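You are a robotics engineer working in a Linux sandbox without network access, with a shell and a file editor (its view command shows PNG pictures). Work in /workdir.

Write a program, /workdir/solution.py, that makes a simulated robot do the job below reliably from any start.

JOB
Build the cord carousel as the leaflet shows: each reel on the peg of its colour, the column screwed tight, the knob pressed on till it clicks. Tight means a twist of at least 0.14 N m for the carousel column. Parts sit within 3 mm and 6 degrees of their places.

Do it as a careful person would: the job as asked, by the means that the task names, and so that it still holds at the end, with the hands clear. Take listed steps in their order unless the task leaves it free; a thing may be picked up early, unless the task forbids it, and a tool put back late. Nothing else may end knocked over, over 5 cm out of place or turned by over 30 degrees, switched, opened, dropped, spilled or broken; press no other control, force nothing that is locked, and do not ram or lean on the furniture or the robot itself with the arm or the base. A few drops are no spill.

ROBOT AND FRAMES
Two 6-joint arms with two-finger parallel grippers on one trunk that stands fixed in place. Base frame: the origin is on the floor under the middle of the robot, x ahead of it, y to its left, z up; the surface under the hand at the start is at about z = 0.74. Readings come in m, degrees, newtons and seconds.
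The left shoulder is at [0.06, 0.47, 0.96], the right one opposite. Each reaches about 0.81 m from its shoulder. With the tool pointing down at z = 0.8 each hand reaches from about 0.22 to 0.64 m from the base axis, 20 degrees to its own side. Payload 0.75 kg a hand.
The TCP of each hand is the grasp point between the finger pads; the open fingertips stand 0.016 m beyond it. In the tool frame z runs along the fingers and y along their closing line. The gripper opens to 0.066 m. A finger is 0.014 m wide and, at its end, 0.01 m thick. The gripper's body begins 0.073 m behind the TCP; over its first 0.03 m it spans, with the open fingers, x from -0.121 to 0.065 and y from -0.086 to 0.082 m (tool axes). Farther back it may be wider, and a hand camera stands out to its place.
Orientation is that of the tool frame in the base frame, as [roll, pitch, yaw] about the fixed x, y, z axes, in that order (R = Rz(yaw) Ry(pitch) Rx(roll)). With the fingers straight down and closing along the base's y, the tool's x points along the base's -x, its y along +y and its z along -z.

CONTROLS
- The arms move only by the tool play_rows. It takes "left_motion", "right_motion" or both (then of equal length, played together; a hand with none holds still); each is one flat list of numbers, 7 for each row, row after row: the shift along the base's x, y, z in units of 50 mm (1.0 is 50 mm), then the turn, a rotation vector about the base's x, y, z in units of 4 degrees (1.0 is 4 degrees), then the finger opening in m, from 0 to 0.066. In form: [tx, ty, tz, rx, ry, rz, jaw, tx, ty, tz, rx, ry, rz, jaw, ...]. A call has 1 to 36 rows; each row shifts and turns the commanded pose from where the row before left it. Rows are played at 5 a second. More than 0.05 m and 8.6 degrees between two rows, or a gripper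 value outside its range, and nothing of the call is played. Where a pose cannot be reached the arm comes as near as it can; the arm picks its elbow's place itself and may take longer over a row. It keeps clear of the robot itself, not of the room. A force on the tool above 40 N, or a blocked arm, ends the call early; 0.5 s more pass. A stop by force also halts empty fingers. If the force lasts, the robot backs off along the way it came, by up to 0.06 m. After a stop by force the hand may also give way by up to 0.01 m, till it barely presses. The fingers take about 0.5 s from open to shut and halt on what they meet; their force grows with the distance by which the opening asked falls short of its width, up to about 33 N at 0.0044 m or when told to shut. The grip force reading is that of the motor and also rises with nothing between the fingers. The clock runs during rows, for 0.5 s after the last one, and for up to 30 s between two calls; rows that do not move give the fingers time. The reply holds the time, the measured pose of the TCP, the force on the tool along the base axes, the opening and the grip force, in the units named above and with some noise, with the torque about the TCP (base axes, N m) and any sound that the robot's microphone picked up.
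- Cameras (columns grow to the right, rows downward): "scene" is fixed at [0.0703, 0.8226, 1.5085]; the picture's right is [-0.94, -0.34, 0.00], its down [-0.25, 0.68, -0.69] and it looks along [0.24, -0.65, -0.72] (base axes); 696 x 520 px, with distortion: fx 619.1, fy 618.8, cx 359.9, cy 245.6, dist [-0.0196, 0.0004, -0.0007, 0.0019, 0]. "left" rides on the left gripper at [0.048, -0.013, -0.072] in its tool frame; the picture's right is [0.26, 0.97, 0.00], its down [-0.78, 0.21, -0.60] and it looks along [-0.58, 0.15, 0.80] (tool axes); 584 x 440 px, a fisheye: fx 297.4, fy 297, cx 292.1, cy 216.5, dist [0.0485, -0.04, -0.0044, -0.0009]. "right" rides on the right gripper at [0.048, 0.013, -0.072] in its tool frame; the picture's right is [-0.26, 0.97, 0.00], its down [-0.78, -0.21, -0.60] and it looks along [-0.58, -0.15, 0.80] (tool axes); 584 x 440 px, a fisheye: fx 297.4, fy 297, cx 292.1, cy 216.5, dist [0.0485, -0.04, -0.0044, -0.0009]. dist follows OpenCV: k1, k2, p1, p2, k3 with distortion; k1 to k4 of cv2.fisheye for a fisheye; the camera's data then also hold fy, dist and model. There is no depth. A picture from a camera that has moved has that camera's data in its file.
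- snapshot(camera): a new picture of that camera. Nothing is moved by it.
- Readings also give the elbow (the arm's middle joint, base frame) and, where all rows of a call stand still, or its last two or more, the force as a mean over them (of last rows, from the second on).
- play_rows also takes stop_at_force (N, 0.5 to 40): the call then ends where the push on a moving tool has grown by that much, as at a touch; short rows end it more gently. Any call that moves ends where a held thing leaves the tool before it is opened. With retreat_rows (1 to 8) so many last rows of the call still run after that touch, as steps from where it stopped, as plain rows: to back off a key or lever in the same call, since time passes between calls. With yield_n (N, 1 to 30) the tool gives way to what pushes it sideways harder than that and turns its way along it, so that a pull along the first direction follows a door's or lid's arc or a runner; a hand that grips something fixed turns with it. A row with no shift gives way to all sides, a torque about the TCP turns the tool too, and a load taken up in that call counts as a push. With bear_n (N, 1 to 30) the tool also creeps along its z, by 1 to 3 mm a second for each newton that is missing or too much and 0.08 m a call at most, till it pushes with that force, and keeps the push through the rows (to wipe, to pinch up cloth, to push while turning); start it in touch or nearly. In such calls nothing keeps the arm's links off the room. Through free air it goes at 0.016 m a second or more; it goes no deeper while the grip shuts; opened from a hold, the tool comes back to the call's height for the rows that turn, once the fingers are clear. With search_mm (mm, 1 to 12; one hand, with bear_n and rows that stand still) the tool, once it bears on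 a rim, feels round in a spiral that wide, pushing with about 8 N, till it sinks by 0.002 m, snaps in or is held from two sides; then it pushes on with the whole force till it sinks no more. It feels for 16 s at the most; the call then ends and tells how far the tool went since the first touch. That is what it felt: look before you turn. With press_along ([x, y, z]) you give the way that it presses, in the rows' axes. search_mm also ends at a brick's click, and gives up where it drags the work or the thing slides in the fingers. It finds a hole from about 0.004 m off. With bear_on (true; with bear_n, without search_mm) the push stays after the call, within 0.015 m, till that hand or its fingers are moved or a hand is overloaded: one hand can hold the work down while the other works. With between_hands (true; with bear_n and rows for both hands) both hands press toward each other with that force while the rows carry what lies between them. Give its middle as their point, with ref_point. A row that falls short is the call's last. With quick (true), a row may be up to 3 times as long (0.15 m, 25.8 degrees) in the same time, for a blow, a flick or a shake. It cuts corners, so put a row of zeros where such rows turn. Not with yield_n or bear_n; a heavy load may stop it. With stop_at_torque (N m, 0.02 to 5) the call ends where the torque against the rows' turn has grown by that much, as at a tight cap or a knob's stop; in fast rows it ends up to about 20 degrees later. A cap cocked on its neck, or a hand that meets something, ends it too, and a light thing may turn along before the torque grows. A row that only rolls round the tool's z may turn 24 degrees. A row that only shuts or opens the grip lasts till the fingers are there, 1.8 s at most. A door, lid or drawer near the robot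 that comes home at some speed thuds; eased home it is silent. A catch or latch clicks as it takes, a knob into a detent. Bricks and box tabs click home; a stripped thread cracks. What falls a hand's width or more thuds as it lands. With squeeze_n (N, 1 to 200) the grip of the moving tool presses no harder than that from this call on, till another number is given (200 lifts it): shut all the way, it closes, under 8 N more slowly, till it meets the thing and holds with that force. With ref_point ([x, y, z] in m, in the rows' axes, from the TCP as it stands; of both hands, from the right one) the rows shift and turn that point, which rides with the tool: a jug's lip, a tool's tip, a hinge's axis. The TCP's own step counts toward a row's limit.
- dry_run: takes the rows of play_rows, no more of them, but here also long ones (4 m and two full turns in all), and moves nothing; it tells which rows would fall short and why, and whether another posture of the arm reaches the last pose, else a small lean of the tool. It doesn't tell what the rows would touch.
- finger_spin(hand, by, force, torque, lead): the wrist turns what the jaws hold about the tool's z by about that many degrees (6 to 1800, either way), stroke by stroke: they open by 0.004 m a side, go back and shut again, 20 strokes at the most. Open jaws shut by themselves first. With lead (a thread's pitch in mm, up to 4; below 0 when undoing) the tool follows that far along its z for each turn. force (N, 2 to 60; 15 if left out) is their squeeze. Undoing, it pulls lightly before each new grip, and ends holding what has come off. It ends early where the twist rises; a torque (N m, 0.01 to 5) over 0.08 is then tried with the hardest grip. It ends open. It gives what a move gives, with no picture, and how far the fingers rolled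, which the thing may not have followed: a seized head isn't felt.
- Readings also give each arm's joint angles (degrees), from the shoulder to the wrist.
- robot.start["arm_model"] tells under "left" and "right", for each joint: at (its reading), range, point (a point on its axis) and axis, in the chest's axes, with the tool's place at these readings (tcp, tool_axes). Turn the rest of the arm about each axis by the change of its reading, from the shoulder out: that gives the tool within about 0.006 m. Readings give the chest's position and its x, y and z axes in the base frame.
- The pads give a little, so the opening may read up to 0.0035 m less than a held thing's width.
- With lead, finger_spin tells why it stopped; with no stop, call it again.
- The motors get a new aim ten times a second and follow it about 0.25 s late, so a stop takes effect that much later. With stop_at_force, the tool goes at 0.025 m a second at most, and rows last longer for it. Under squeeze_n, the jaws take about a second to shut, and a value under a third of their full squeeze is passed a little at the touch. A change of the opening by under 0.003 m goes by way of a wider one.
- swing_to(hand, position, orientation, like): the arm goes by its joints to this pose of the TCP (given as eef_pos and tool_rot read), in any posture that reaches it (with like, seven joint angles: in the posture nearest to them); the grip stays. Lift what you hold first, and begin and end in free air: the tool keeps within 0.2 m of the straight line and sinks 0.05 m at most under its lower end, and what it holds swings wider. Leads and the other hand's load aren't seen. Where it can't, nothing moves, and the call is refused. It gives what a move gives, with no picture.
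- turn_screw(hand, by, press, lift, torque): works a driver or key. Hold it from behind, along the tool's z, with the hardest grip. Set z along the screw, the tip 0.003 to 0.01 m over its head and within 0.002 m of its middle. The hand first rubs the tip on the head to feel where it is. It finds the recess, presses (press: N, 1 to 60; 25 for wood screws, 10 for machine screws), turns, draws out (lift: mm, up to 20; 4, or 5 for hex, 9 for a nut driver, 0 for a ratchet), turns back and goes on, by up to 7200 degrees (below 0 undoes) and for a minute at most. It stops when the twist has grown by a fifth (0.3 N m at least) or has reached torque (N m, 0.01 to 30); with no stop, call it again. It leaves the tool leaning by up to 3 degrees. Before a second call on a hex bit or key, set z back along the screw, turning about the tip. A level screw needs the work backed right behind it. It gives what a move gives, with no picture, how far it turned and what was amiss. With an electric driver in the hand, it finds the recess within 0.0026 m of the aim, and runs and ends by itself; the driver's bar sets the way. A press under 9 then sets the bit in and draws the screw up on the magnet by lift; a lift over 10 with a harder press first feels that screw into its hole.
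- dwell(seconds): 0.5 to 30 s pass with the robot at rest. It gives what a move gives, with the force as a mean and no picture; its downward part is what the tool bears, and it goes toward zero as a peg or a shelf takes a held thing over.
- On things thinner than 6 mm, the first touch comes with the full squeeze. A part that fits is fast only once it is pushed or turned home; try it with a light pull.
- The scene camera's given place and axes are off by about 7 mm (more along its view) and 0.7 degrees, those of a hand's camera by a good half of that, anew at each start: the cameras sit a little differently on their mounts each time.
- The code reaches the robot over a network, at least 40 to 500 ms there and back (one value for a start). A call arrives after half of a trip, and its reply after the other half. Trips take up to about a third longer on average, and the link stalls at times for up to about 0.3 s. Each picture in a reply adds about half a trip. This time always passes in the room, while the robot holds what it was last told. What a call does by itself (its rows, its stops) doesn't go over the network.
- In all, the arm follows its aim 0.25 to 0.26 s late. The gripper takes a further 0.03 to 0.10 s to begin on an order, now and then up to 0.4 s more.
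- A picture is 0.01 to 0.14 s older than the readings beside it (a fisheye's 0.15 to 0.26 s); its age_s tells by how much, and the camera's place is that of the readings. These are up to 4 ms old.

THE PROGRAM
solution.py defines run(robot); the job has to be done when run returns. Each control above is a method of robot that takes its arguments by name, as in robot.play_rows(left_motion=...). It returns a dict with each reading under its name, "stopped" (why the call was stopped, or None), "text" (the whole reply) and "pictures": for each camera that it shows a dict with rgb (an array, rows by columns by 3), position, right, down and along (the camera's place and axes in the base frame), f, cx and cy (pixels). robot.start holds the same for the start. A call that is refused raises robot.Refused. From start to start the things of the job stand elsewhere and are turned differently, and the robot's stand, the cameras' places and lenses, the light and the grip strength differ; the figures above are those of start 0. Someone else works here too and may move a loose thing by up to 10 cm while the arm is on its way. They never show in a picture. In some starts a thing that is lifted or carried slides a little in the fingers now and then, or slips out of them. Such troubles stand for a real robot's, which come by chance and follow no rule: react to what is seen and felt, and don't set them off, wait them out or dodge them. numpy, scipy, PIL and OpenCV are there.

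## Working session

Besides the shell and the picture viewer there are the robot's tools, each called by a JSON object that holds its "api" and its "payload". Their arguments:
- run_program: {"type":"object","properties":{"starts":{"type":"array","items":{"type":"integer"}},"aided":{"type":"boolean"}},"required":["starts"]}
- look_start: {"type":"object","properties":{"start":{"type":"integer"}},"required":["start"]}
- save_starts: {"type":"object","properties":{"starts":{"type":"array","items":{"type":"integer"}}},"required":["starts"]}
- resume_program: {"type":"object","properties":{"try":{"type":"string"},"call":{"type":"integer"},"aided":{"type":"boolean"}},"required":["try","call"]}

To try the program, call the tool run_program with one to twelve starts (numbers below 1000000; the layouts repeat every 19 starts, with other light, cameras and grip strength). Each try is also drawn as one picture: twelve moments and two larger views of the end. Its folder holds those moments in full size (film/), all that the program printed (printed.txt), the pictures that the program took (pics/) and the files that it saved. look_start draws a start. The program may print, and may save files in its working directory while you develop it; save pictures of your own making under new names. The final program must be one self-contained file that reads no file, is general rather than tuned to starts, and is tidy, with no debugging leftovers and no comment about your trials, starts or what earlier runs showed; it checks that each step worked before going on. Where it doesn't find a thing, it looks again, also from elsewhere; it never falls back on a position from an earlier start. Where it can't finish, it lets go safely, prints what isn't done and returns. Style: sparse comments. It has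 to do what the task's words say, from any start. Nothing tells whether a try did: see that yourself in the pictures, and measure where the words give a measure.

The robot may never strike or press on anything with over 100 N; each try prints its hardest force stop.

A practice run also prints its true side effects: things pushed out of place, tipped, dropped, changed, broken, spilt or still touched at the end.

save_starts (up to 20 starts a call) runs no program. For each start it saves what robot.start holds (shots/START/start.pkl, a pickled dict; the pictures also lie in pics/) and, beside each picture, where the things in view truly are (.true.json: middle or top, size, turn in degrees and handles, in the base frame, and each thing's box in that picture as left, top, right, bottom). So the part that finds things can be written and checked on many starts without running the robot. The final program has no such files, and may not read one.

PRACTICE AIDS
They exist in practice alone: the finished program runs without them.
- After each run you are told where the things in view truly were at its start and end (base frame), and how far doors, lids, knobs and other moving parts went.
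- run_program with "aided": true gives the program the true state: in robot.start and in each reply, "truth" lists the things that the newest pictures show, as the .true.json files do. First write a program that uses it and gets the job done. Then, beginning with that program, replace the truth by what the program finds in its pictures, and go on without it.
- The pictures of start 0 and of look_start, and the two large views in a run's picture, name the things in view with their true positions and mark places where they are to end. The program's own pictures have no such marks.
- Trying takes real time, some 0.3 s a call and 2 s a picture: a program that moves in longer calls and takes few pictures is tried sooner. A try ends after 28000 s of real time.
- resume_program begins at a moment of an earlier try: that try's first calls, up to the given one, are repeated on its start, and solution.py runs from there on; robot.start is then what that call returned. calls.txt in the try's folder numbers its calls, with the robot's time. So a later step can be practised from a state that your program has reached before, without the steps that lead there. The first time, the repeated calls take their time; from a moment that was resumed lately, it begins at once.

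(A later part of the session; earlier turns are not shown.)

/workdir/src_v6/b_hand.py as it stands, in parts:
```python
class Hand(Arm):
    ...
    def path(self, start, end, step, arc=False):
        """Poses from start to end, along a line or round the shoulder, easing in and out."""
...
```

{"api": "run_program", "payload": {"starts": [412,413,414,415,416,417,418,419,420,421,422,423]}}

```text
start 412: the program ran to its end; ended at 1091 s after 519 calls; force stops 0; side effects: none; picture: runs/042_start412/film.png
truly, at the start (base frame, m): carousel foot middle [0.378, -0.025, 0.775], turned -98.0 degrees; thrust ring middle [0.562, 0.032, 0.745], turned -63.0 degrees; large turntable middle [0.591, 0.21, 0.757], turned -5.0 degrees; satin cord reel middle [0.587, -0.099, 0.763], turned 67.0 degrees; satin cord reel middle [0.311, 0.168, 0.763], turned -35.0 degrees; satin cord reel middle [0.512, 0.39, 0.763], turned -17.0 degrees; satin cord reel middle [0.39, -0.398, 0.763], turned 16.0 degrees; satin cord reel middle [0.423, 0.205, 0.763], turned 10.0 degrees; small turntable middle [0.556, -0.349, 0.757], turned 176.0 degrees; satin cord reel middle [0.311, -0.165, 0.763], turned 36.0 degrees; satin cord reel middle [0.373, 0.306, 0.763], turned -36.0 degrees; satin cord reel middle [0.409, -0.286, 0.763], turned -10.0 degrees; satin cord reel middle [0.428, 0.433, 0.763], turned 43.0 degrees; satin cord reel middle [0.295, -0.344, 0.763], turned -131.0 degrees; carousel column middle [0.39, -0.152, 0.787], turned -175.0 degrees; carousel knob middle [0.412, 0.126, 0.761], turned 15.0 degrees
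truly, at the end (base frame, m): carousel foot middle [0.378, -0.025, 0.775], turned -98.0 degrees; large turntable middle [0.378, -0.025, 0.789], turned -33.0 degrees; satin cord reel middle [0.343, -0.079, 0.803], turned 89.0 degrees; satin cord reel middle [0.417, -0.074, 0.803], turned 21.0 degrees; satin cord reel middle [0.436, -0.003, 0.803], turned -63.0 degrees; satin cord reel middle [0.374, 0.037, 0.803], turned 50.0 degrees; small turntable middle [0.377, -0.025, 0.87], turned -141.0 degrees; satin cord reel middle [0.339, 0.023, 0.884], turned 20.0 degrees; satin cord reel middle [0.319, -0.048, 0.884], turned -71.0 degrees; satin cord reel middle [0.38, -0.088, 0.884], turned -10.0 degrees; satin cord reel middle [0.438, -0.042, 0.884], turned 44.0 degrees; satin cord reel middle [0.412, 0.027, 0.884], turned 152.0 degrees; carousel knob middle [0.378, -0.025, 0.899], turned 87.0 degrees
The carousel is built: reels on their pegs, column tight, knob clicked.

start 413: the program ran to its end; ended at 1049 s after 552 calls; force stops 0; side effects: none; picture: runs/042_start413/film.png
truly, at the start (base frame, m): carousel foot middle [0.46, 0.15, 0.775], turned -90.0 degrees; thrust ring middle [0.451, 0.427, 0.745], turned 49.0 degrees; large turntable middle [0.65, 0.421, 0.757], turned 91.0 degrees; satin cord reel middle [0.339, 0.069, 0.763], turned -178.0 degrees; satin cord reel middle [0.356, 0.316, 0.763], turned 79.0 degrees; satin cord reel middle [0.387, 0.516, 0.763], turned -171.0 degrees; satin cord reel middle [0.466, -0.256, 0.763], turned 155.0 degrees; satin cord reel middle [0.454, 0.322, 0.763], turned -171.0 degrees; small turntable middle [0.612, -0.069, 0.757], turned 95.0 degrees; satin cord reel middle [0.35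, -0.055, 0.763], turned -171.0 degrees; satin cord reel middle [0.47, 0.565, 0.763], turned -119.0 degrees; satin cord reel middle [0.462, -0.06, 0.763], turned 88.0 degrees; satin cord reel middle [0.364, 0.403, 0.763], turned -170.0 degrees; satin cord reel middle [0.452, -0.172, 0.763], turned 145.0 degrees; carousel column middle [0.6, 0.152, 0.787], turned -141.0 degrees; carousel knob middle [0.572, 0.245, 0.761], turned -6.0 degrees
truly, at the end (base frame, m): large turntable middle [0.46, 0.15, 0.789], turned 58.0 degrees; satin cord reel middle [0.396, 0.146, 0.803], turned 132.0 degrees; satin cord reel middle [0.444, 0.09, 0.803], turned 177.0 degrees; small turntable middle [0.46, 0.15, 0.87], turned 116.0 degrees; satin cord reel middle [0.516, 0.178, 0.884], turned -139.0 degrees; satin cord reel middle [0.452, 0.212, 0.884], turned -165.0 degrees; satin cord reel middle [0.398, 0.161, 0.884], turned 144.0 degrees; satin cord reel middle [0.43, 0.094, 0.884], turned 156.0 degrees; satin cord reel middle [0.504, 0.105, 0.884], turned -113.0 degrees; carousel knob middle [0.46, 0.15, 0.899], turned -166.0 degrees
The carousel is built: reels on their pegs, column tight, knob clicked.

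start 414: the program ran to its end; ended at 1164 s after 533 calls; force stops 0; side effects: none; picture: runs/042_start414/film.png
truly, at the start (base frame, m): carousel foot middle [0.41, 0.15, 0.775], turned -90.0 degrees; thrust ring middle [0.524, 0.104, 0.745], turned -94.0 degrees; large turntable middle [0.503, 0.377, 0.757], turned -92.0 degrees; satin cord reel middle [0.292, -0.092, 0.763], turned -151.0 degrees; satin cord reel middle [0.336, 0.292, 0.763], turned -164.0 degrees; satin cord reel middle [0.294, 0.54, 0.763], turned -173.0 degrees; satin cord reel middle [0.375, -0.146, 0.763], turned 174.0 degrees; satin cord reel middle [0.287, 0.154, 0.763], turned -160.0 degrees; small turntable middle [0.562, -0.152, 0.757], turned -3.0 degrees; satin cord reel middle [0.409, 0.019, 0.763], turned -3.0 degrees; satin cord reel middle [0.41, 0.563, 0.763], turned -169.0 degrees; satin cord reel middle [0.485, 0.008, 0.763], turned -8.0 degrees; satin cord reel middle [0.331, 0.437, 0.763], turned -37.0 degrees; satin cord reel middle [0.29, 0.002, 0.763], turned -176.0 degrees; carousel column middle [0.539, 0.212, 0.787], turned 180.0 degrees; carousel knob middle [0.599, 0.068, 0.761], turned 5.0 degrees
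truly, at the end (base frame, m): carousel foot middle [0.41, 0.15, 0.775], turned -90.0 degrees; large turntable middle [0.41, 0.15, 0.789], turned -125.0 degrees; satin cord reel middle [0.358, 0.186, 0.803], turned -130.0 degrees; satin cord reel middle [0.359, 0.113, 0.803], turned 176.0 degrees; satin cord reel middle [0.472, 0.151, 0.803], turned 175.0 degrees; satin cord reel middle [0.429, 0.21, 0.803], turned -139.0 degrees; small turntable middle [0.41, 0.15, 0.87], turned 72.0 degrees; satin cord reel middle [0.469, 0.131, 0.884], turned 14.0 degrees; satin cord reel middle [0.447, 0.201, 0.884], turned 140.0 degrees; satin cord reel middle [0.373, 0.2, 0.884], turned -9.0 degrees; satin cord reel middle [0.35, 0.13, 0.884], turned -82.0 degrees; satin cord reel middle [0.41, 0.088, 0.884], turned -123.0 degrees; carousel knob middle [0.41, 0.15, 0.899], turned 12.0 degrees
The carousel is built: reels on their pegs, column tight, knob clicked.

start 415: the program ran to its end; ended at 1131 s after 530 calls; force stops 0; side effects: none; picture: runs/042_start415/film.png
truly, at the start (base frame, m): carousel foot middle [0.373, -0.004, 0.775], turned 179.0 degrees; thrust ring middle [0.353, 0.186, 0.745], turned 94.0 degrees; large turntable middle [0.522, 0.241, 0.757], turned 88.0 degrees; satin cord reel middle [0.334, -0.15, 0.763], turned -85.0 degrees; satin cord reel middle [0.271, 0.148, 0.763], turned -75.0 degrees; satin cord reel middle [0.22, 0.374, 0.763], turned 23.0 degrees; satin cord reel middle [0.259, -0.419, 0.763], turned -124.0 degrees; satin cord reel middle [0.325, 0.42, 0.763], turned -11.0 degrees; small turntable middle [0.581, -0.272, 0.757], turned 93.0 degrees; satin cord reel middle [0.265, -0.137, 0.763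], turned -85.0 degrees; satin cord reel middle [0.361, 0.315, 0.763], turned 131.0 degrees; satin cord reel middle [0.317, -0.308, 0.763], turned -130.0 degrees; satin cord reel middle [0.283, 0.247, 0.763], turned -92.0 degrees; satin cord reel middle [0.414, -0.347, 0.763], turned -25.0 degrees; carousel column middle [0.247, -0.029, 0.787], turned -150.0 degrees; carousel knob middle [0.515, -0.077, 0.761], turned 10.0 degrees
truly, at the end (base frame, m): carousel foot middle [0.373, -0.004, 0.775], turned 179.0 degrees; large turntable middle [0.373, -0.005, 0.789], turned 57.0 degrees; satin cord reel middle [0.426, -0.039, 0.803], turned -70.0 degrees; satin cord reel middle [0.422, 0.034, 0.803], turned -66.0 degrees; satin cord reel middle [0.35, 0.054, 0.803], turned 35.0 degrees; satin cord reel middle [0.31, -0.007, 0.803], turned -75.0 degrees; satin cord reel middle [0.356, -0.066, 0.803], turned -1.0 degrees; small turntable middle [0.373, -0.004, 0.87], turned 128.0 degrees; satin cord reel middle [0.422, 0.034, 0.884], turned -127.0 degrees; satin cord reel middle [0.351, 0.054, 0.884], turned 103.0 degrees; satin cord reel middle [0.31, -0.006, 0.884], turned -102.0 degrees; satin cord reel middle [0.355, -0.065, 0.884], turned -48.0 degrees; satin cord reel middle [0.425, -0.04, 0.884], turned 5.0 degrees; carousel column middle [0.373, -0.004, 0.844], turned -137.0 degrees; carousel knob middle [0.373, -0.004, 0.899], turned -35.0 degrees
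The carousel is built: reels on their pegs, column tight, knob clicked.

start 416: the program ran to its end; ended at 1334 s after 674 calls; force stops 0; side effects: none; picture: runs/042_start416/film.png
truly, at the start (base frame, m): carousel foot middle [0.492, 0.017, 0.775], turned -95.0 degrees; thrust ring middle [0.624, 0.042, 0.745], turned -154.0 degrees; large turntable middle [0.578, 0.241, 0.757], turned -72.0 degrees; satin cord reel middle [0.356, -0.161, 0.763], turned -74.0 degrees; satin cord reel middle [0.348, 0.168, 0.763], turned 88.0 degrees; satin cord reel middle [0.406, 0.357, 0.763], turned 71.0 degrees; satin cord reel middle [0.496, -0.283, 0.763], turned 35.0 degrees; satin cord reel middle [0.365, 0.457, 0.763], turned -107.0 degrees; small turntable middle [0.644, -0.187, 0.757], turned 1.0 degrees; satin cord reel middle [0.356, -0.036, 0.763], turned 133.0 degrees; satin cord reel middle [0.541, 0.449, 0.763], turned 123.0 degrees; satin cord reel middle [0.436, -0.173, 0.763], turned 21.0 degrees; satin cord reel middle [0.367, 0.277, 0.763], turned 32.0 degrees; satin cord reel middle [0.409, -0.253, 0.763], turned -9.0 degrees; carousel column middle [0.326, 0.102, 0.787], turned -159.0 degrees; carousel knob middle [0.412, 0.199, 0.761], turned 29.0 degrees
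truly, at the end (base frame, m): carousel foot middle [0.492, 0.017, 0.775], turned -95.0 degrees; large turntable middle [0.492, 0.017, 0.789], turned -96.0 degrees; satin cord reel middle [0.466, -0.041, 0.803], turned 131.0 degrees; satin cord reel middle [0.538, -0.025, 0.803], turned 26.0 degrees; satin cord reel middle [0.546, 0.048, 0.803], turned 84.0 degrees; small turntable middle [0.491, 0.017, 0.87], turned 5.0 degrees; satin cord reel middle [0.497, -0.045, 0.884], turned 124.0 degrees; satin cord reel middle [0.552, 0.003, 0.884], turned 131.0 degrees; satin cord reel middle [0.524, 0.071, 0.884], turned -47.0 degrees; satin cord reel middle [0.45, 0.064, 0.884], turned 19.0 degrees; satin cord reel middle [0.433, -0.008, 0.884], turned -1.0 degrees; carousel knob middle [0.492, 0.017, 0.899], turned 56.0 degrees
The carousel is built: reels on their pegs, column tight, knob clicked.

start 417: the program ran to its end; ended at 1163 s after 566 calls; force stops 0; side effects: none; picture: runs/042_start417/film.png
truly, at the start (base frame, m): carousel foot middle [0.369, 0.09, 0.775], turned -88.0 degrees; thrust ring middle [0.498, 0.112, 0.745], turned -110.0 degrees; large turntable middle [0.488, 0.316, 0.757], turned -79.0 degrees; satin cord reel middle [0.247, -0.067, 0.763], turned 174.0 degrees; satin cord reel middle [0.312, 0.231, 0.763], turned 158.0 degrees; satin cord reel middle [0.251, 0.493, 0.763], turned 71.0 degrees; satin cord reel middle [0.27, -0.323, 0.763], turned -34.0 degrees; satin cord reel middle [0.235, 0.129, 0.763], turned -150.0 degrees; small turntable middle [0.51, -0.129, 0.757], turned -160.0 degrees; satin cord reel middle [0.331, -0.089, 0.763], turned -178.0 degrees; satin cord reel middle [0.349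, 0.516, 0.763], turned -164.0 degrees; satin cord reel middle [0.234, 0.04, 0.763], turned 28.0 degrees; satin cord reel middle [0.307, 0.371, 0.763], turned 10.0 degrees; satin cord reel middle [0.264, -0.232, 0.763], turned -96.0 degrees; carousel column middle [0.493, 0.036, 0.787], turned -107.0 degrees; carousel knob middle [0.597, 0.151, 0.761], turned -53.0 degrees
truly, at the end (base frame, m): carousel foot middle [0.369, 0.09, 0.775], turned -88.0 degrees; large turntable middle [0.369, 0.089, 0.789], turned -109.0 degrees; satin cord reel middle [0.31, 0.11, 0.803], turned 167.0 degrees; satin cord reel middle [0.331, 0.039, 0.803], turned 144.0 degrees; satin cord reel middle [0.43, 0.108, 0.803], turned -83.0 degrees; satin cord reel middle [0.371, 0.152, 0.803], turned -145.0 degrees; small turntable middle [0.369, 0.09, 0.87], turned -137.0 degrees; satin cord reel middle [0.326, 0.136, 0.884], turned -155.0 degrees; satin cord reel middle [0.312, 0.063, 0.884], turned 130.0 degrees; satin cord reel middle [0.376, 0.027, 0.884], turned 20.0 degrees; satin cord reel middle [0.43, 0.077, 0.884], turned 21.0 degrees; satin cord reel middle [0.399, 0.145, 0.884], turned -24.0 degrees; carousel knob middle [0.369, 0.09, 0.899], turned -73.0 degrees
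The carousel is built: reels on their pegs, column tight, knob clicked.

start 418: the program ran to its end; ended at 1198 s after 535 calls; force stops 0; side effects: none; picture: runs/042_start418/film.png
truly, at the start (base frame, m): carousel foot middle [0.386, 0.118, 0.775], turned -91.0 degrees; thrust ring middle [0.475, 0.237, 0.745], turned -86.0 degrees; large turntable middle [0.496, 0.386, 0.757], turned -86.0 degrees; satin cord reel middle [0.257, -0.069, 0.763], turned -79.0 degrees; satin cord reel middle [0.278, 0.247, 0.763], turned -69.0 degrees; satin cord reel middle [0.241, 0.457, 0.763], turned 102.0 degrees; satin cord reel middle [0.314, -0.225, 0.763], turned -141.0 degrees; satin cord reel middle [0.345, 0.37, 0.763], turned 70.0 degrees; small turntable middle [0.486, -0.126, 0.757], turned -5.0 degrees; satin cord reel middle [0.26, 0.082, 0.763], turned -88.0 degrees; satin cord reel middle [0.41, 0.541, 0.763], turned 147.0 degrees; satin cord reel middle [0.261, 0.161, 0.763], turned 89.0 degrees; satin cord reel middle [0.261, 0.327, 0.763], turned 13.0 degrees; satin cord reel middle [0.341, -0.077, 0.763], turned 74.0 degrees; carousel column middle [0.553, 0.215, 0.787], turned -92.0 degrees; carousel knob middle [0.594, 0.096, 0.761], turned -56.0 degrees
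truly, at the end (base frame, m): large turntable middle [0.385, 0.118, 0.789], turned -123.0 degrees; small turntable middle [0.385, 0.118, 0.87], turned 40.0 degrees; satin cord reel middle [0.425, 0.07, 0.884], turned -49.0 degrees; satin cord reel middle [0.443, 0.141, 0.884], turned 81.0 degrees; satin cord reel middle [0.381, 0.181, 0.884], turned 101.0 degrees; satin cord reel middle [0.324, 0.134, 0.884], turned -29.0 degrees; satin cord reel middle [0.352, 0.065, 0.884], turned 83.0 degrees; carousel knob middle [0.386, 0.118, 0.899], turned -68.0 degrees
The carousel is built: reels on their pegs, column tight, knob clicked.

start 419: the program ran to its end; ended at 1165 s after 558 calls; force stops 0; side effects: none; picture: runs/042_start419/film.png
truly, at the start (base frame, m): carousel foot middle [0.424, 0.082, 0.775], turned -89.0 degrees; thrust ring middle [0.297, 0.001, 0.745], turned 82.0 degrees; large turntable middle [0.545, 0.31, 0.757], turned -70.0 degrees; satin cord reel middle [0.273, -0.202, 0.763], turned 155.0 degrees; satin cord reel middle [0.326, 0.234, 0.763], turned -39.0 degrees; satin cord reel middle [0.327, 0.443, 0.763], turned -60.0 degrees; satin cord reel middle [0.427, -0.286, 0.763], turned -40.0 degrees; satin cord reel middle [0.395, 0.32, 0.763], turned 70.0 degrees; small turntable middle [0.573, -0.182, 0.757], turned -94.0 degrees; satin cord reel middle [0.408, -0.183, 0.763], turned 172.0 degrees; satin cord reel middle [0.439, 0.485, 0.763], turned -18.0 degrees; satin cord reel middle [0.34, -0.09, 0.763], turned 140.0 degrees; satin cord reel middle [0.304, 0.358, 0.763], turned 30.0 degrees; satin cord reel middle [0.314, -0.301, 0.763], turned -61.0 degrees; carousel column middle [0.615,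 -0.012, 0.787], turned -134.0 degrees; carousel knob middle [0.633, 0.145, 0.761], turned 4.0 degrees
truly, at the end (base frame, m): carousel foot middle [0.424, 0.082, 0.775], turned -89.0 degrees; large turntable middle [0.424, 0.082, 0.789], turned -97.0 degrees; satin cord reel middle [0.361, 0.089, 0.803], turned 116.0 degrees; satin cord reel middle [0.397, 0.025, 0.803], turned -52.0 degrees; satin cord reel middle [0.469, 0.039, 0.803], turned -66.0 degrees; small turntable middle [0.424, 0.082, 0.87], turned -77.0 degrees; satin cord reel middle [0.363, 0.068, 0.884], turned -164.0 degrees; satin cord reel middle [0.418, 0.02, 0.884], turned -68.0 degrees; satin cord reel middle [0.482, 0.057, 0.884], turned -163.0 degrees; satin cord reel middle [0.466, 0.129, 0.884], turned 15.0 degrees; satin cord reel middle [0.392, 0.136, 0.884], turned 70.0 degrees; carousel knob middle [0.424, 0.082, 0.899], turned -13.0 degrees
The carousel is built: reels on their pegs, column tight, knob clicked.

start 420: the program ran to its end; ended at 1062 s after 530 calls; force stops 0; side effects: none; picture: runs/042_start420/film.png
truly, at the start (base frame, m): carousel foot middle [0.299, -0.031, 0.775], turned 1.0 degrees; thrust ring middle [0.359, 0.099, 0.745], turned 107.0 degrees; large turntable middle [0.557, 0.267, 0.757], turned -81.0 degrees; satin cord reel middle [0.283, -0.346, 0.763], turned 102.0 degrees; satin cord reel middle [0.241, 0.31, 0.763], turned -103.0 degrees; satin cord reel middle [0.363, 0.432, 0.763], turned -12.0 degrees; satin cord reel middle [0.266, -0.173, 0.763], turned -8.0 degrees; satin cord reel middle [0.441, 0.04, 0.763], turned 5.0 degrees; small turntable middle [0.442, -0.309, 0.757], turned 161.0 degrees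; satin cord reel middle [0.423, -0.046, 0.763], turned -93.0 degrees; satin cord reel middle [0.379, 0.283, 0.763], turned -39.0 degrees; satin cord reel middle [0.586, -0.037, 0.763], turned -87.0 degrees; satin cord reel middle [0.388, 0.185, 0.763], turned -68.0 degrees; satin cord reel middle [0.273, -0.264, 0.763], turned 68.0 degrees; carousel column middle [0.519, -0.134, 0.787], turned -49.0 degrees; carousel knob middle [0.556, 0.069, 0.761], turned 124.0 degrees
truly, at the end (base frame, m): carousel foot middle [0.298, -0.031, 0.775], turned 0.0 degrees; large turntable middle [0.299, -0.031, 0.789], turned -125.0 degrees; satin cord reel middle [0.247, 0.004, 0.803], turned 104.0 degrees; satin cord reel middle [0.248, -0.069, 0.803], turned -111.0 degrees; satin cord reel middle [0.319, -0.09, 0.803], turned -22.0 degrees; satin cord reel middle [0.362, -0.029, 0.803], turned -10.0 degrees; small turntable middle [0.298, -0.031, 0.87], turned -158.0 degrees; satin cord reel middle [0.275, 0.027, 0.884], turned -26.0 degrees; satin cord reel middle [0.236, -0.036, 0.884], turned -79.0 degrees; satin cord reel middle [0.283, -0.092, 0.884], turned -61.0 degrees; satin cord reel middle [0.351, -0.064, 0.884], turned -95.0 degrees; satin cord reel middle [0.346, 0.009, 0.884], turned 71.0 degrees; carousel knob middle [0.298, -0.031, 0.899], turned 101.0 degrees
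The carousel is built: reels on their pegs, column tight, knob clicked.

start 421: the program ran to its end; ended at 1076 s after 529 calls; force stops 0; side effects: none; picture: runs/042_start421/film.png
truly, at the start (base frame, m): carousel foot middle [0.423, 0.195, 0.775], turned -101.0 degrees; thrust ring middle [0.638, 0.338, 0.745], turned 92.0 degrees; large turntable middle [0.592, 0.509, 0.757], turned 175.0 degrees; satin cord reel middle [0.401, -0.062, 0.763], turned -85.0 degrees; satin cord reel middle [0.26, 0.199, 0.763], turned -25.0 degrees; satin cord reel middle [0.359, 0.491, 0.763], turned -58.0 degrees; satin cord reel middle [0.324, -0.173, 0.763], turned -105.0 degrees; satin cord reel middle [0.441, 0.431, 0.763], turned -5.0 degrees; small turntable middle [0.535, -0.058, 0.757], turned 90.0 degrees; satin cord reel middle [0.337, 0.055, 0.763], turned -78.0 degrees; satin cord reel middle [0.351, 0.605, 0.763], turned 15.0 degrees; satin cord reel middle [0.445, -0.239, 0.763], turned -167.0 degrees; satin cord reel middle [0.297, 0.389, 0.763], turned 0.0 degrees; satin cord reel middle [0.314, -0.074, 0.763], turned -35.0 degrees; carousel column middle [0.446, 0.326, 0.787], turned 95.0 degrees; carousel knob middle [0.642, 0.144, 0.761], turned 45.0 degrees
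truly, at the end (base frame, m): carousel foot middle [0.423, 0.195, 0.775], turned -101.0 degrees; large turntable middle [0.423, 0.195, 0.789], turned 133.0 degrees; satin cord reel middle [0.469, 0.237, 0.803], turned -58.0 degrees; satin cord reel middle [0.397, 0.251, 0.803], turned -6.0 degrees; satin cord reel middle [0.361, 0.187, 0.803], turned -120.0 degrees; small turntable middle [0.423, 0.195, 0.87], turned 113.0 degrees; satin cord reel middle [0.48, 0.22, 0.884], turned -29.0 degrees; satin cord reel middle [0.418, 0.257, 0.884], turned -42.0 degrees; satin cord reel middle [0.361, 0.21, 0.884], turned -135.0 degrees; satin cord reel middle [0.391, 0.141, 0.884], turned -25.0 degrees; satin cord reel middle [0.464, 0.148, 0.884], turned -20.0 degrees; carousel knob middle [0.423, 0.195, 0.899], turned 38.0 degrees
The carousel is built: reels on their pegs, column tight, knob clicked.

start 422: the program ran to its end; ended at 1055 s after 550 calls; force stops 0; side effects: none; picture: runs/042_start422/film.png
truly, at the start (base frame, m): carousel foot middle [0.362, 0.034, 0.775], turned -89.0 degrees; thrust ring middle [0.495, 0.132, 0.745], turned 168.0 degrees; large turntable middle [0.485, 0.27, 0.757], turned -94.0 degrees; satin cord reel middle [0.272, -0.141, 0.763], turned 82.0 degrees; satin cord reel middle [0.265, 0.484, 0.763], turned -25.0 degrees; satin cord reel middle [0.269, 0.379, 0.763], turned -24.0 degrees; satin cord reel middle [0.441, -0.339, 0.763], turned -59.0 degrees; satin cord reel middle [0.343, 0.225, 0.763], turned 89.0 degrees; small turntable middle [0.503, -0.17, 0.757], turned -12.0 degrees; satin cord reel middle [0.247, 0.192, 0.763], turned 5.0 degrees; satin cord reel middle [0.467, 0.422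, 0.763], turned 155.0 degrees; satin cord reel middle [0.347, -0.218, 0.763], turned -4.0 degrees; satin cord reel middle [0.261, 0.267, 0.763], turned 19.0 degrees; satin cord reel middle [0.343, -0.323, 0.763], turned 38.0 degrees; carousel column middle [0.241, 0.113, 0.787], turned 148.0 degrees; carousel knob middle [0.576, 0.082, 0.761], turned -44.0 degrees
truly, at the end (base frame, m): carousel foot middle [0.362, 0.034, 0.775], turned -90.0 degrees; large turntable middle [0.362, 0.034, 0.789], turned -125.0 degrees; satin cord reel middle [0.311, 0.071, 0.803], turned 91.0 degrees; satin cord reel middle [0.382, -0.025, 0.803], turned -18.0 degrees; satin cord reel middle [0.382, 0.095, 0.803], turned 93.0 degrees; small turntable middle [0.362, 0.034, 0.87], turned 23.0 degrees; satin cord reel middle [0.386, -0.023, 0.884], turned 79.0 degrees; satin cord reel middle [0.424, 0.039, 0.884], turned 114.0 degrees; satin cord reel middle [0.376, 0.095, 0.884], turned -57.0 degrees; satin cord reel middle [0.307, 0.066, 0.884], turned 33.0 degrees; satin cord reel middle [0.314, -0.008, 0.884], turned 72.0 degrees; carousel knob middle [0.362, 0.034, 0.899], turned -65.0 degrees
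The carousel is built: reels on their pegs, column tight, knob clicked.

start 423: the program ran to its end; ended at 1077 s after 548 calls; force stops 0; side effects: none; picture: runs/042_start423/film.png
truly, at the start (base frame, m): carousel foot middle [0.41, 0.1, 0.775], turned -90.0 degrees; thrust ring middle [0.293, 0.086, 0.745], turned -61.0 degrees; large turntable middle [0.576, 0.35, 0.757], turned 173.0 degrees; satin cord reel middle [0.351, -0.087, 0.763], turned -162.0 degrees; satin cord reel middle [0.275, 0.16, 0.763], turned -143.0 degrees; satin cord reel middle [0.303, 0.456, 0.763], turned 142.0 degrees; satin cord reel middle [0.438, -0.292, 0.763], turned -131.0 degrees; satin cord reel middle [0.421, 0.251, 0.763], turned -71.0 degrees; small turntable middle [0.585, -0.127, 0.757], turned 9.0 degrees; satin cord reel middle [0.287, -0.012, 0.763], turned 105.0 degrees; satin cord reel middle [0.401, 0.361, 0.763], turned -41.0 degrees; satin cord reel middle [0.413, -0.168, 0.763], turned 13.0 degrees; satin cord reel middle [0.309, 0.37, 0.763], turned 31.0 degrees; satin cord reel middle [0.311, -0.17, 0.763], turned -138.0 degrees; carousel column middle [0.547, 0.03, 0.787], turned -101.0 degrees; carousel knob middle [0.641, 0.088, 0.761], turned 44.0 degrees
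truly, at the end (base frame, m): carousel foot middle [0.41, 0.1, 0.775], turned -90.0 degrees; large turntable middle [0.41, 0.1, 0.789], turned 134.0 degrees; satin cord reel middle [0.382, 0.156, 0.803], turned -132.0 degrees; satin cord reel middle [0.348, 0.09, 0.803], turned 74.0 degrees; satin cord reel middle [0.399, 0.038, 0.803], turned -100.0 degrees; satin cord reel middle [0.466, 0.07, 0.803], turned -72.0 degrees; small turntable middle [0.41, 0.1, 0.87], turned 13.0 degrees; satin cord reel middle [0.424, 0.039, 0.884], turned 52.0 degrees; satin cord reel middle [0.472, 0.094, 0.884], turned -69.0 degrees; satin cord reel middle [0.434, 0.158, 0.884], turned 120.0 degrees; satin cord reel middle [0.362, 0.141, 0.884], turned 19.0 degrees; satin cord reel middle [0.356, 0.068, 0.884], turned -103.0 degrees; carousel knob middle [0.41, 0.1, 0.899], turned 42.0 degrees
The carousel is built: reels on their pegs, column tight, knob clicked.
```

```bash
cd /workdir && for d in runs/042*; do echo $d $(ls $d/pics/*.png | wc -l) $(ls $d/pics/*.png | tail -1); done; ls runs/042_start416/film; python - <<'E'
import glob,cv2,numpy as np
ims=[]
for d in sorted(glob.glob('runs/042*')):
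    f=sorted(glob.glob(d+'/pics/*.png'))
    im=cv2.imread(f[-3]); im=cv2.resize(im,(480,362))
    cv2.putText(im,d[-3:],(5,25),0,0.8,(0,255,255),2); ims.append(im)
cv2.imwrite('v/end042.png',np.vstack([np.hstack(ims[k:k+4]) for k in (0,4,8)]))
E
```

```text
runs/042_start412 122 runs/042_start412/pics/567_left.png
runs/042_start413 147 runs/042_start413/pics/601_left.png
runs/042_start414 140 runs/042_start414/pics/581_left.png
runs/042_start415 127 runs/042_start415/pics/578_right.png
runs/042_start416 155 runs/042_start416/pics/727_left.png
runs/042_start417 146 runs/042_start417/pics/614_left.png
runs/042_start418 137 runs/042_start418/pics/584_left.png
runs/042_start419 138 runs/042_start419/pics/607_left.png
runs/042_start420 133 runs/042_start420/pics/577_left.png
runs/042_start421 137 runs/042_start421/pics/575_left.png
runs/042_start422 139 runs/042_start422/pics/596_left.png
runs/042_start423 141 runs/042_start423/pics/596_left.png
00_0s.png
01_42s.png
02_88s.png
03_148s.png
04_229s.png
05_320s.png
06_442s.png
07_611s.png
08_837s.png
09_984s.png
10_1152s.png
11_1334s.png
```

View /workdir/v/end042.png

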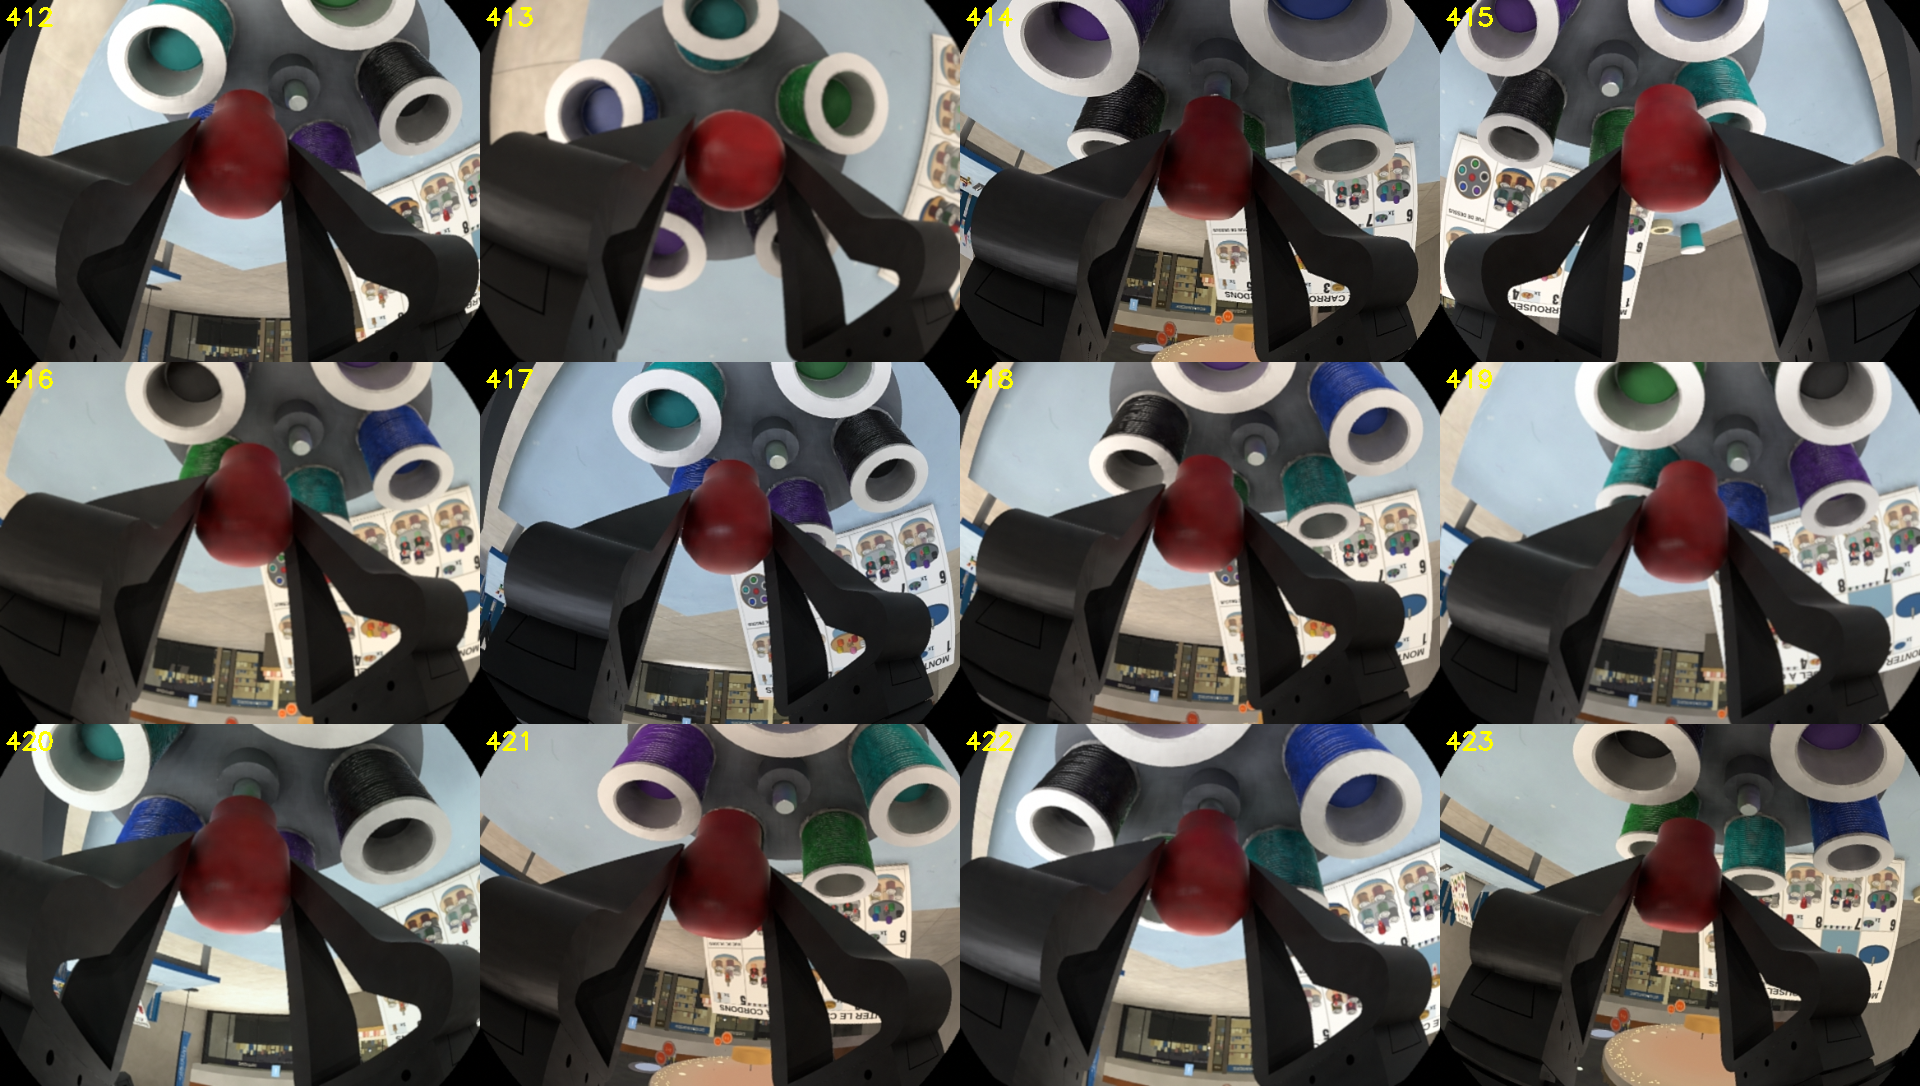

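```bash
cd /workdir && for d in runs/042*; do echo ${d: -3} swings: $(grep swing_to $d/calls.txt | awk '{printf "%s ",$1}'); done; python - <<'E'
import glob
for d in sorted(glob.glob('runs/042*')):
    L=[l.split() for l in open(d+'/calls.txt')]
    s=''.join({'play_rows':'.','snapshot':'S','swing_to':'w'}.get(l[3],'?') for l in L)
    print(d[-3:],s[48:])
E
ls runs/042_start416/pics | grep png | tr '\n' ' ' | sed 's/.png//g; s/_left/L/g; s/_right/R/g'
```

```text
412 swings: 1 2 354 515
413 swings: 1 2 330 349 547
414 swings: 1 2 352 529
415 swings: 1 2 366 526
416 swings: 1 2 468 480 503 526 670
417 swings: 1 2 357 382 562
418 swings: 1 2 375 531
419 swings: 1 2 343 355 370 554
420 swings: 1 2 58 345 361 520 525 526
421 swings: 1 2 329 347 525
422 swings: 1 2 98 376 546
423 swings: 1 2 344 361 544
412 ...S.S...S.S..S.........S.S.S.S..S..S...........S..S.S....S.S..S........S...S.S..S.S..S...........S.S.S..S.S..S.........S...S.S..S..S..S.........S..S.S....S.S..S..........S...S.S...S.S..S........S.S................S................S................S..............S................S.........S..............w.S.S.S....S..S.........S.S.S..S.S..S.........S..S.S..S.S..S.........S..S.S..S.S..S.......S..S.S....S..S..S.........S...S.S...S..S..S........S...S.S....S.S..S...w..S.
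413 ..S.S...S.S..S..........S.S.S.S..S..S.........S.S.S..S.S..S.......S.S.S..S.S..S.......S.S.S..S.S..S......S..S.S.S.S.S.S..S.S..S.......S...S.S...S.S..S.......S.S.S..S..S....S.S.S...S.S..S.....S.S................S...............S..............S...............S...............S.......w..S...............w...S.S..S.S....S.S.S....S.S....S..S.S.S..S...S...........S.S.S..S.S..S........S.S.S..S.S..S.........S.S.S...S.S..S........S.S.S..S.S..S......S..S.S..S.S....S..S.S..S.S..S........S.S.S...S..S..S..S.w..S..
414 ..S.S..S.S..S.........S.S.S..S.S....S.S.S.S..S..S..........S.S.S...S.S..S.......S.S.S..S.S..S.........S.S.S...S.S..S.........S.S.S...S..S..S.......S.S.S..S.S..S.......S.S.S..S.S..S........S.S................S..............S................S................S................S..........S.........S........w..S.S.S..S..S...S.....S.S.S..S.S....S..S.S..S.S..S........S.S.S..S.S..S......S..S.S..S.S....S...S.S..S..S..S......S.S.S...S.S..S......S.S.S..S.S..S.........S.S.S...S..S..S...S.w..S.
415 ..S.S...S.S..S..........S..S.S...S.S....S..S.S.S..S..S.........S..S.S..S.S..S.........S..S.S..S.S..S........S.S.S...S.S..S...........S..S.S....S.S..S.......S..S.S..S.S..S.........S...S.S..S.S..S.......S..S...............S................S........................S..............S................S.........S............w..S.S.S..S..S.........S.S.S..S..S..S......S..S.S...S.S..S......S..S.S..S.S..S........S...S.S....S..S..S.........S...S.S...S.S..S..........S.S.S..S..S..S.......w..S.
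416 ...S.S....S.S..S.........S.S.S.S..S..S...........S..S.S.S.S.S.S...S.S..S..........S..S.S...S.S..S........S.S.S..S.S....S..S.S...S.S..S.........S.S.S..S.S......S...S.S..S.S..S.........S.S.S....S.S..S........S.S.S..S.S..S......S.S...........S..........S.........S.........S..........S.........S.........S...........S..........S..........S..........S.........S.........S...........S.........S..........S...........S.......w..S........w..S...................w..S.S.S...S..S.....S..w..S.S.S..S.S..S.......S..S.S..S.S..S........S...S.S..S.S....S...S.S..S..S..S.........S.S.S..S.S..S.......S..S.S..S.S..S.......S..S.S..S.S..S...w..S.
417 ...S.S..S.S..S.........S.S.S...S.S....S.S.S..S.S....S.S.S.S..S..S...........S.S.S...S.S..S......S.S.S..S.S..S.........S.S.S..S.S..S..........S..S.S...S..S..S.........S..S.S...S.S..S......S.S.S..S.S....S.S.S..S.S..S....S.S................S................S..............S................S..............S......w..S.....................w...S.S.S...S..S........S....S.S..S..S..S.........S.S.S..S.S..S......S.S.S..S.S..S......S.S.S...S.S..S.......S...S.S....S.S....S...S.S.S..S.S.S...S..S..S..........S.S.S..S.S..S....w..S.
418 ..S.S....S.S..S.........S.S.S....S.S....S.S.S..S.S....S.S.S.S..S..S..........S.S.S..S.S..S........S.S.S..S.S..S.........S.S.S...S.S..S.........S..S.S.S.S...S.S...S..S..S........S.S.S..S.S..S......S.S.S..S.S..S....S.S................S...............S................S...............S................S...........S...............w..S.S.S..S..S.....S......S..S.S..S.S..S..........S.S.S..S.S..S......S.S.S..S.S..S........S.S.S..S.S..S.........S.S.S...S.S..S.........S.S.S..S..S..S.......w..S.
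419 ...S.S..S.S..S........S.S.S.S....S..S..........S..S.S....S.S..S..........S..S.S...S.S..S.......S.S.S..S.S..S.........S..S.S....S.S....S...S.S..S.S..S.......S.S.S..S.S..S.......S...S.S....S.S..S.....S...S..S...............S..............S...............S................S...............S........w..S........w..S...........w...S.S.S..S..S............S.S.S....S.S..S..........S..S.S..S.S..S.......S.S.S...S..S..S........S.S.S...S.S..S..........S..S.S..S.S....S...S.S.S.S.S.S..S..S..S.........S.S.S..S.S..S...w..S.
420 ..S.S....w.S.S.S.S.S..S.S..S...........S.S.S.S..S..S..........S..S.S..S.S..S.........S..S.S..S.S..S.......S..S.S...S.S..S......S..S.S..S.S..S.......S...S.S..S.S..S.......S..S.S..S.S....S.S.S..S.S..S....S..S...............S...............S..............S................S................S.........w..S............w..S.S.S..S..S........S.S.S..S.S..S.........S...S.S..S.S..S.........S....S.S...S..S..S......S..S.S..S.S..S.........S..S.S..S..S..S.......S...S.S..S.S..S....S..w....ww..S.
421 ..S.S..S.S..S...........S.S.S....S.S....S.S.S.S..S..S.......S.S.S..S.S..S..........S.S.S..S.S..S........S.S.S..S.S..S........S..S.S...S.S..S.......S..S.S..S.S..S........S.S.S..S.S..S.....S.S...............S................S................S...............S...............S........w..S..............w..S.S..S.S....S..S.S.S..S..S.......S.S.S...S.S..S......S.S.S...S.S..S......S..S.S....S.S....S..S.S..S.S..S.........S.S.S..S.S..S.......S..S.S...S.S..S.........S.S.S...S.S..S....w..S.
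422 ..S.S..S.S..S...........S.S.S..S.S....S.S.S.S..S.w.S.S.S.S.S.S..S..S........S...S.S..S.S..S..........S..S.S..S.S..S.........S.S.S..S..S..S.........S..S.S....S.S..S..........S..S.S..S.S..S......S.S.S..S.S..S....S.S...............S................S...............S...............S................S..........S.....................w...S.S.S..S..S.........S...S.S..S.S..S.........S.S.S..S.S..S..........S...S.S.S.S.S.S..S.S..S........S..S.S..S.S..S......S..S.S...S.S..S.........S..S.S....S.S..S......S.w..S.
423 ..S.S...S.S..S.........S.S.S..S.S....S.S.S.S..S..S.......S.S.S...S.S..S.......S.S.S..S.S..S.......S.S.S...S.S..S.........S..S.S..S.S..S..........S..S.S..S.S..S.........S.S.S..S..S....S.S.S...S.S..S.....S.S................S..............S................S................S...............S........w..S.............w..S.S.S...S..S..........S...S.S...S.S..S......S.S.S.S.S.S.S...S.S..S......S..S.S..S.S....S..S.S...S..S..S.........S.S.S...S.S..S.........S..S.S...S.S..S........S...S.S..S..S..S......w..S.
000L 000R 000_scene 006R 009R 011R 014R 016R 019R 021R 024R 026R 029R 031R 035L 038L 040L 043L 045L 048L 050L 053L 055L 058L 060L 066L 068L 074L 076L 080L 091L 094L 096L 098L 102L 105L 119L 123R 125R 127R 129R 132R 134R 139R 141R 144R 156R 160L 162L 166L 169L 172L 182L 185L 187L 190L 192L 198L 201R 204R 208R 210R 213R 224R 226R 228R 232R 234R 241R 246L 248L 251L 253L 257L 267L 269L 271L 277L 279L 282L 292L 294L 296L 300L 302L 305L 312L 315L 327L 339L 349L 360L 372L 382L 393L 405L 417L 428L 439L 450L 460L 473L 483L 495L 507L 518L 531L 555R 557R 559R 563R 566R 572R 578R 580R 583R 586R 588R 591R 599R 602L 604L 607L 610L 613L 622L 626R 628R 631R 633R 639R 643L 645L 648L 651L 654L 664L 667L 669L 672L 674L 677L 685L 688R 690R 693R 695R 698R 707R 710L 712L 715L 717L 720L 727L 
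```

```bash
cd /workdir && cat > ev.py <<'E'
import glob,cv2,numpy as np,sys,os
rows=[]
for a in sys.argv[1:]:
    d,k0,n=a.split(':'); d='runs/'+d
    L=[l.split() for l in open(d+'/calls.txt')]
    snaps=[int(l[0]) for l in L if l[3]=='snapshot']
    f=sorted(glob.glob(d+'/pics/*.png'),key=lambda s:int(os.path.basename(s).split('_')[0]))[3:]
    assert len(f)==len(snaps),(len(f),len(snaps))
    i=[j for j,s in enumerate(snaps) if s>=int(k0)][0]
    ims=[]
    for j in range(i,i+int(n)):
        im=cv2.resize(cv2.imread(f[min(j,len(f)-1)]),(320,241)); cv2.putText(im,f'{d[-3:]} c{snaps[min(j,len(f)-1)]}',(5,20),0,0.6,(0,255,255),2); ims.append(im)
    rows+=[np.hstack(ims[k:k+6]) for k in range(0,len(ims),6)]
cv2.imwrite('v/ev.png',np.vstack(rows))
E
python ev.py 042_start420:50:6 042_start422:94:6 042_start416:509:6 042_start420:503:6; sed -n '54,60p;514,528p' runs/042_start420/calls.txt | tr '\n' ';'; echo; sed -n '94,100p' runs/042_start422/calls.txt | tr '\n' ';'; echo; sed -n '515,530p' runs/042_start416/calls.txt | tr '\n' ';'
```

```text
54 127.7 s play_rows;55 128.6 s play_rows;56 130.2 s play_rows;57 132.2 s play_rows;58 133.0 s swing_to;59 135.5 s play_rows;60 135.6 s snapshot;514 1027.6 s play_rows;515 1028.6 s play_rows;516 1029.8 s play_rows;517 1029.8 s snapshot;518 1031.8 s play_rows;519 1039.5 s play_rows;520 1040.2 s swing_to;521 1041.2 s play_rows;522 1042.3 s play_rows;523 1043.5 s play_rows;524 1050.0 s play_rows;525 1050.7 s swing_to;526 1051.5 s swing_to;527 1052.9 s play_rows;528 1054.7 s play_rows;
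94 212.2 s play_rows;95 213.6 s play_rows;96 213.7 s snapshot;97 217.2 s play_rows;98 218.0 s swing_to;99 219.9 s play_rows;100 219.9 s snapshot;
515 1004.5 s play_rows;516 1006.0 s play_rows;517 1006.2 s snapshot;518 1007.9 s play_rows;519 1009.0 s play_rows;520 1010.1 s play_rows;521 1011.4 s play_rows;522 1012.7 s play_rows;523 1012.9 s snapshot;524 1014.9 s play_rows;525 1023.5 s play_rows;526 1024.5 s swing_to;527 1026.2 s play_rows;528 1027.9 s play_rows;529 1028.1 s snapshot;530 1035.1 s play_rows;
```

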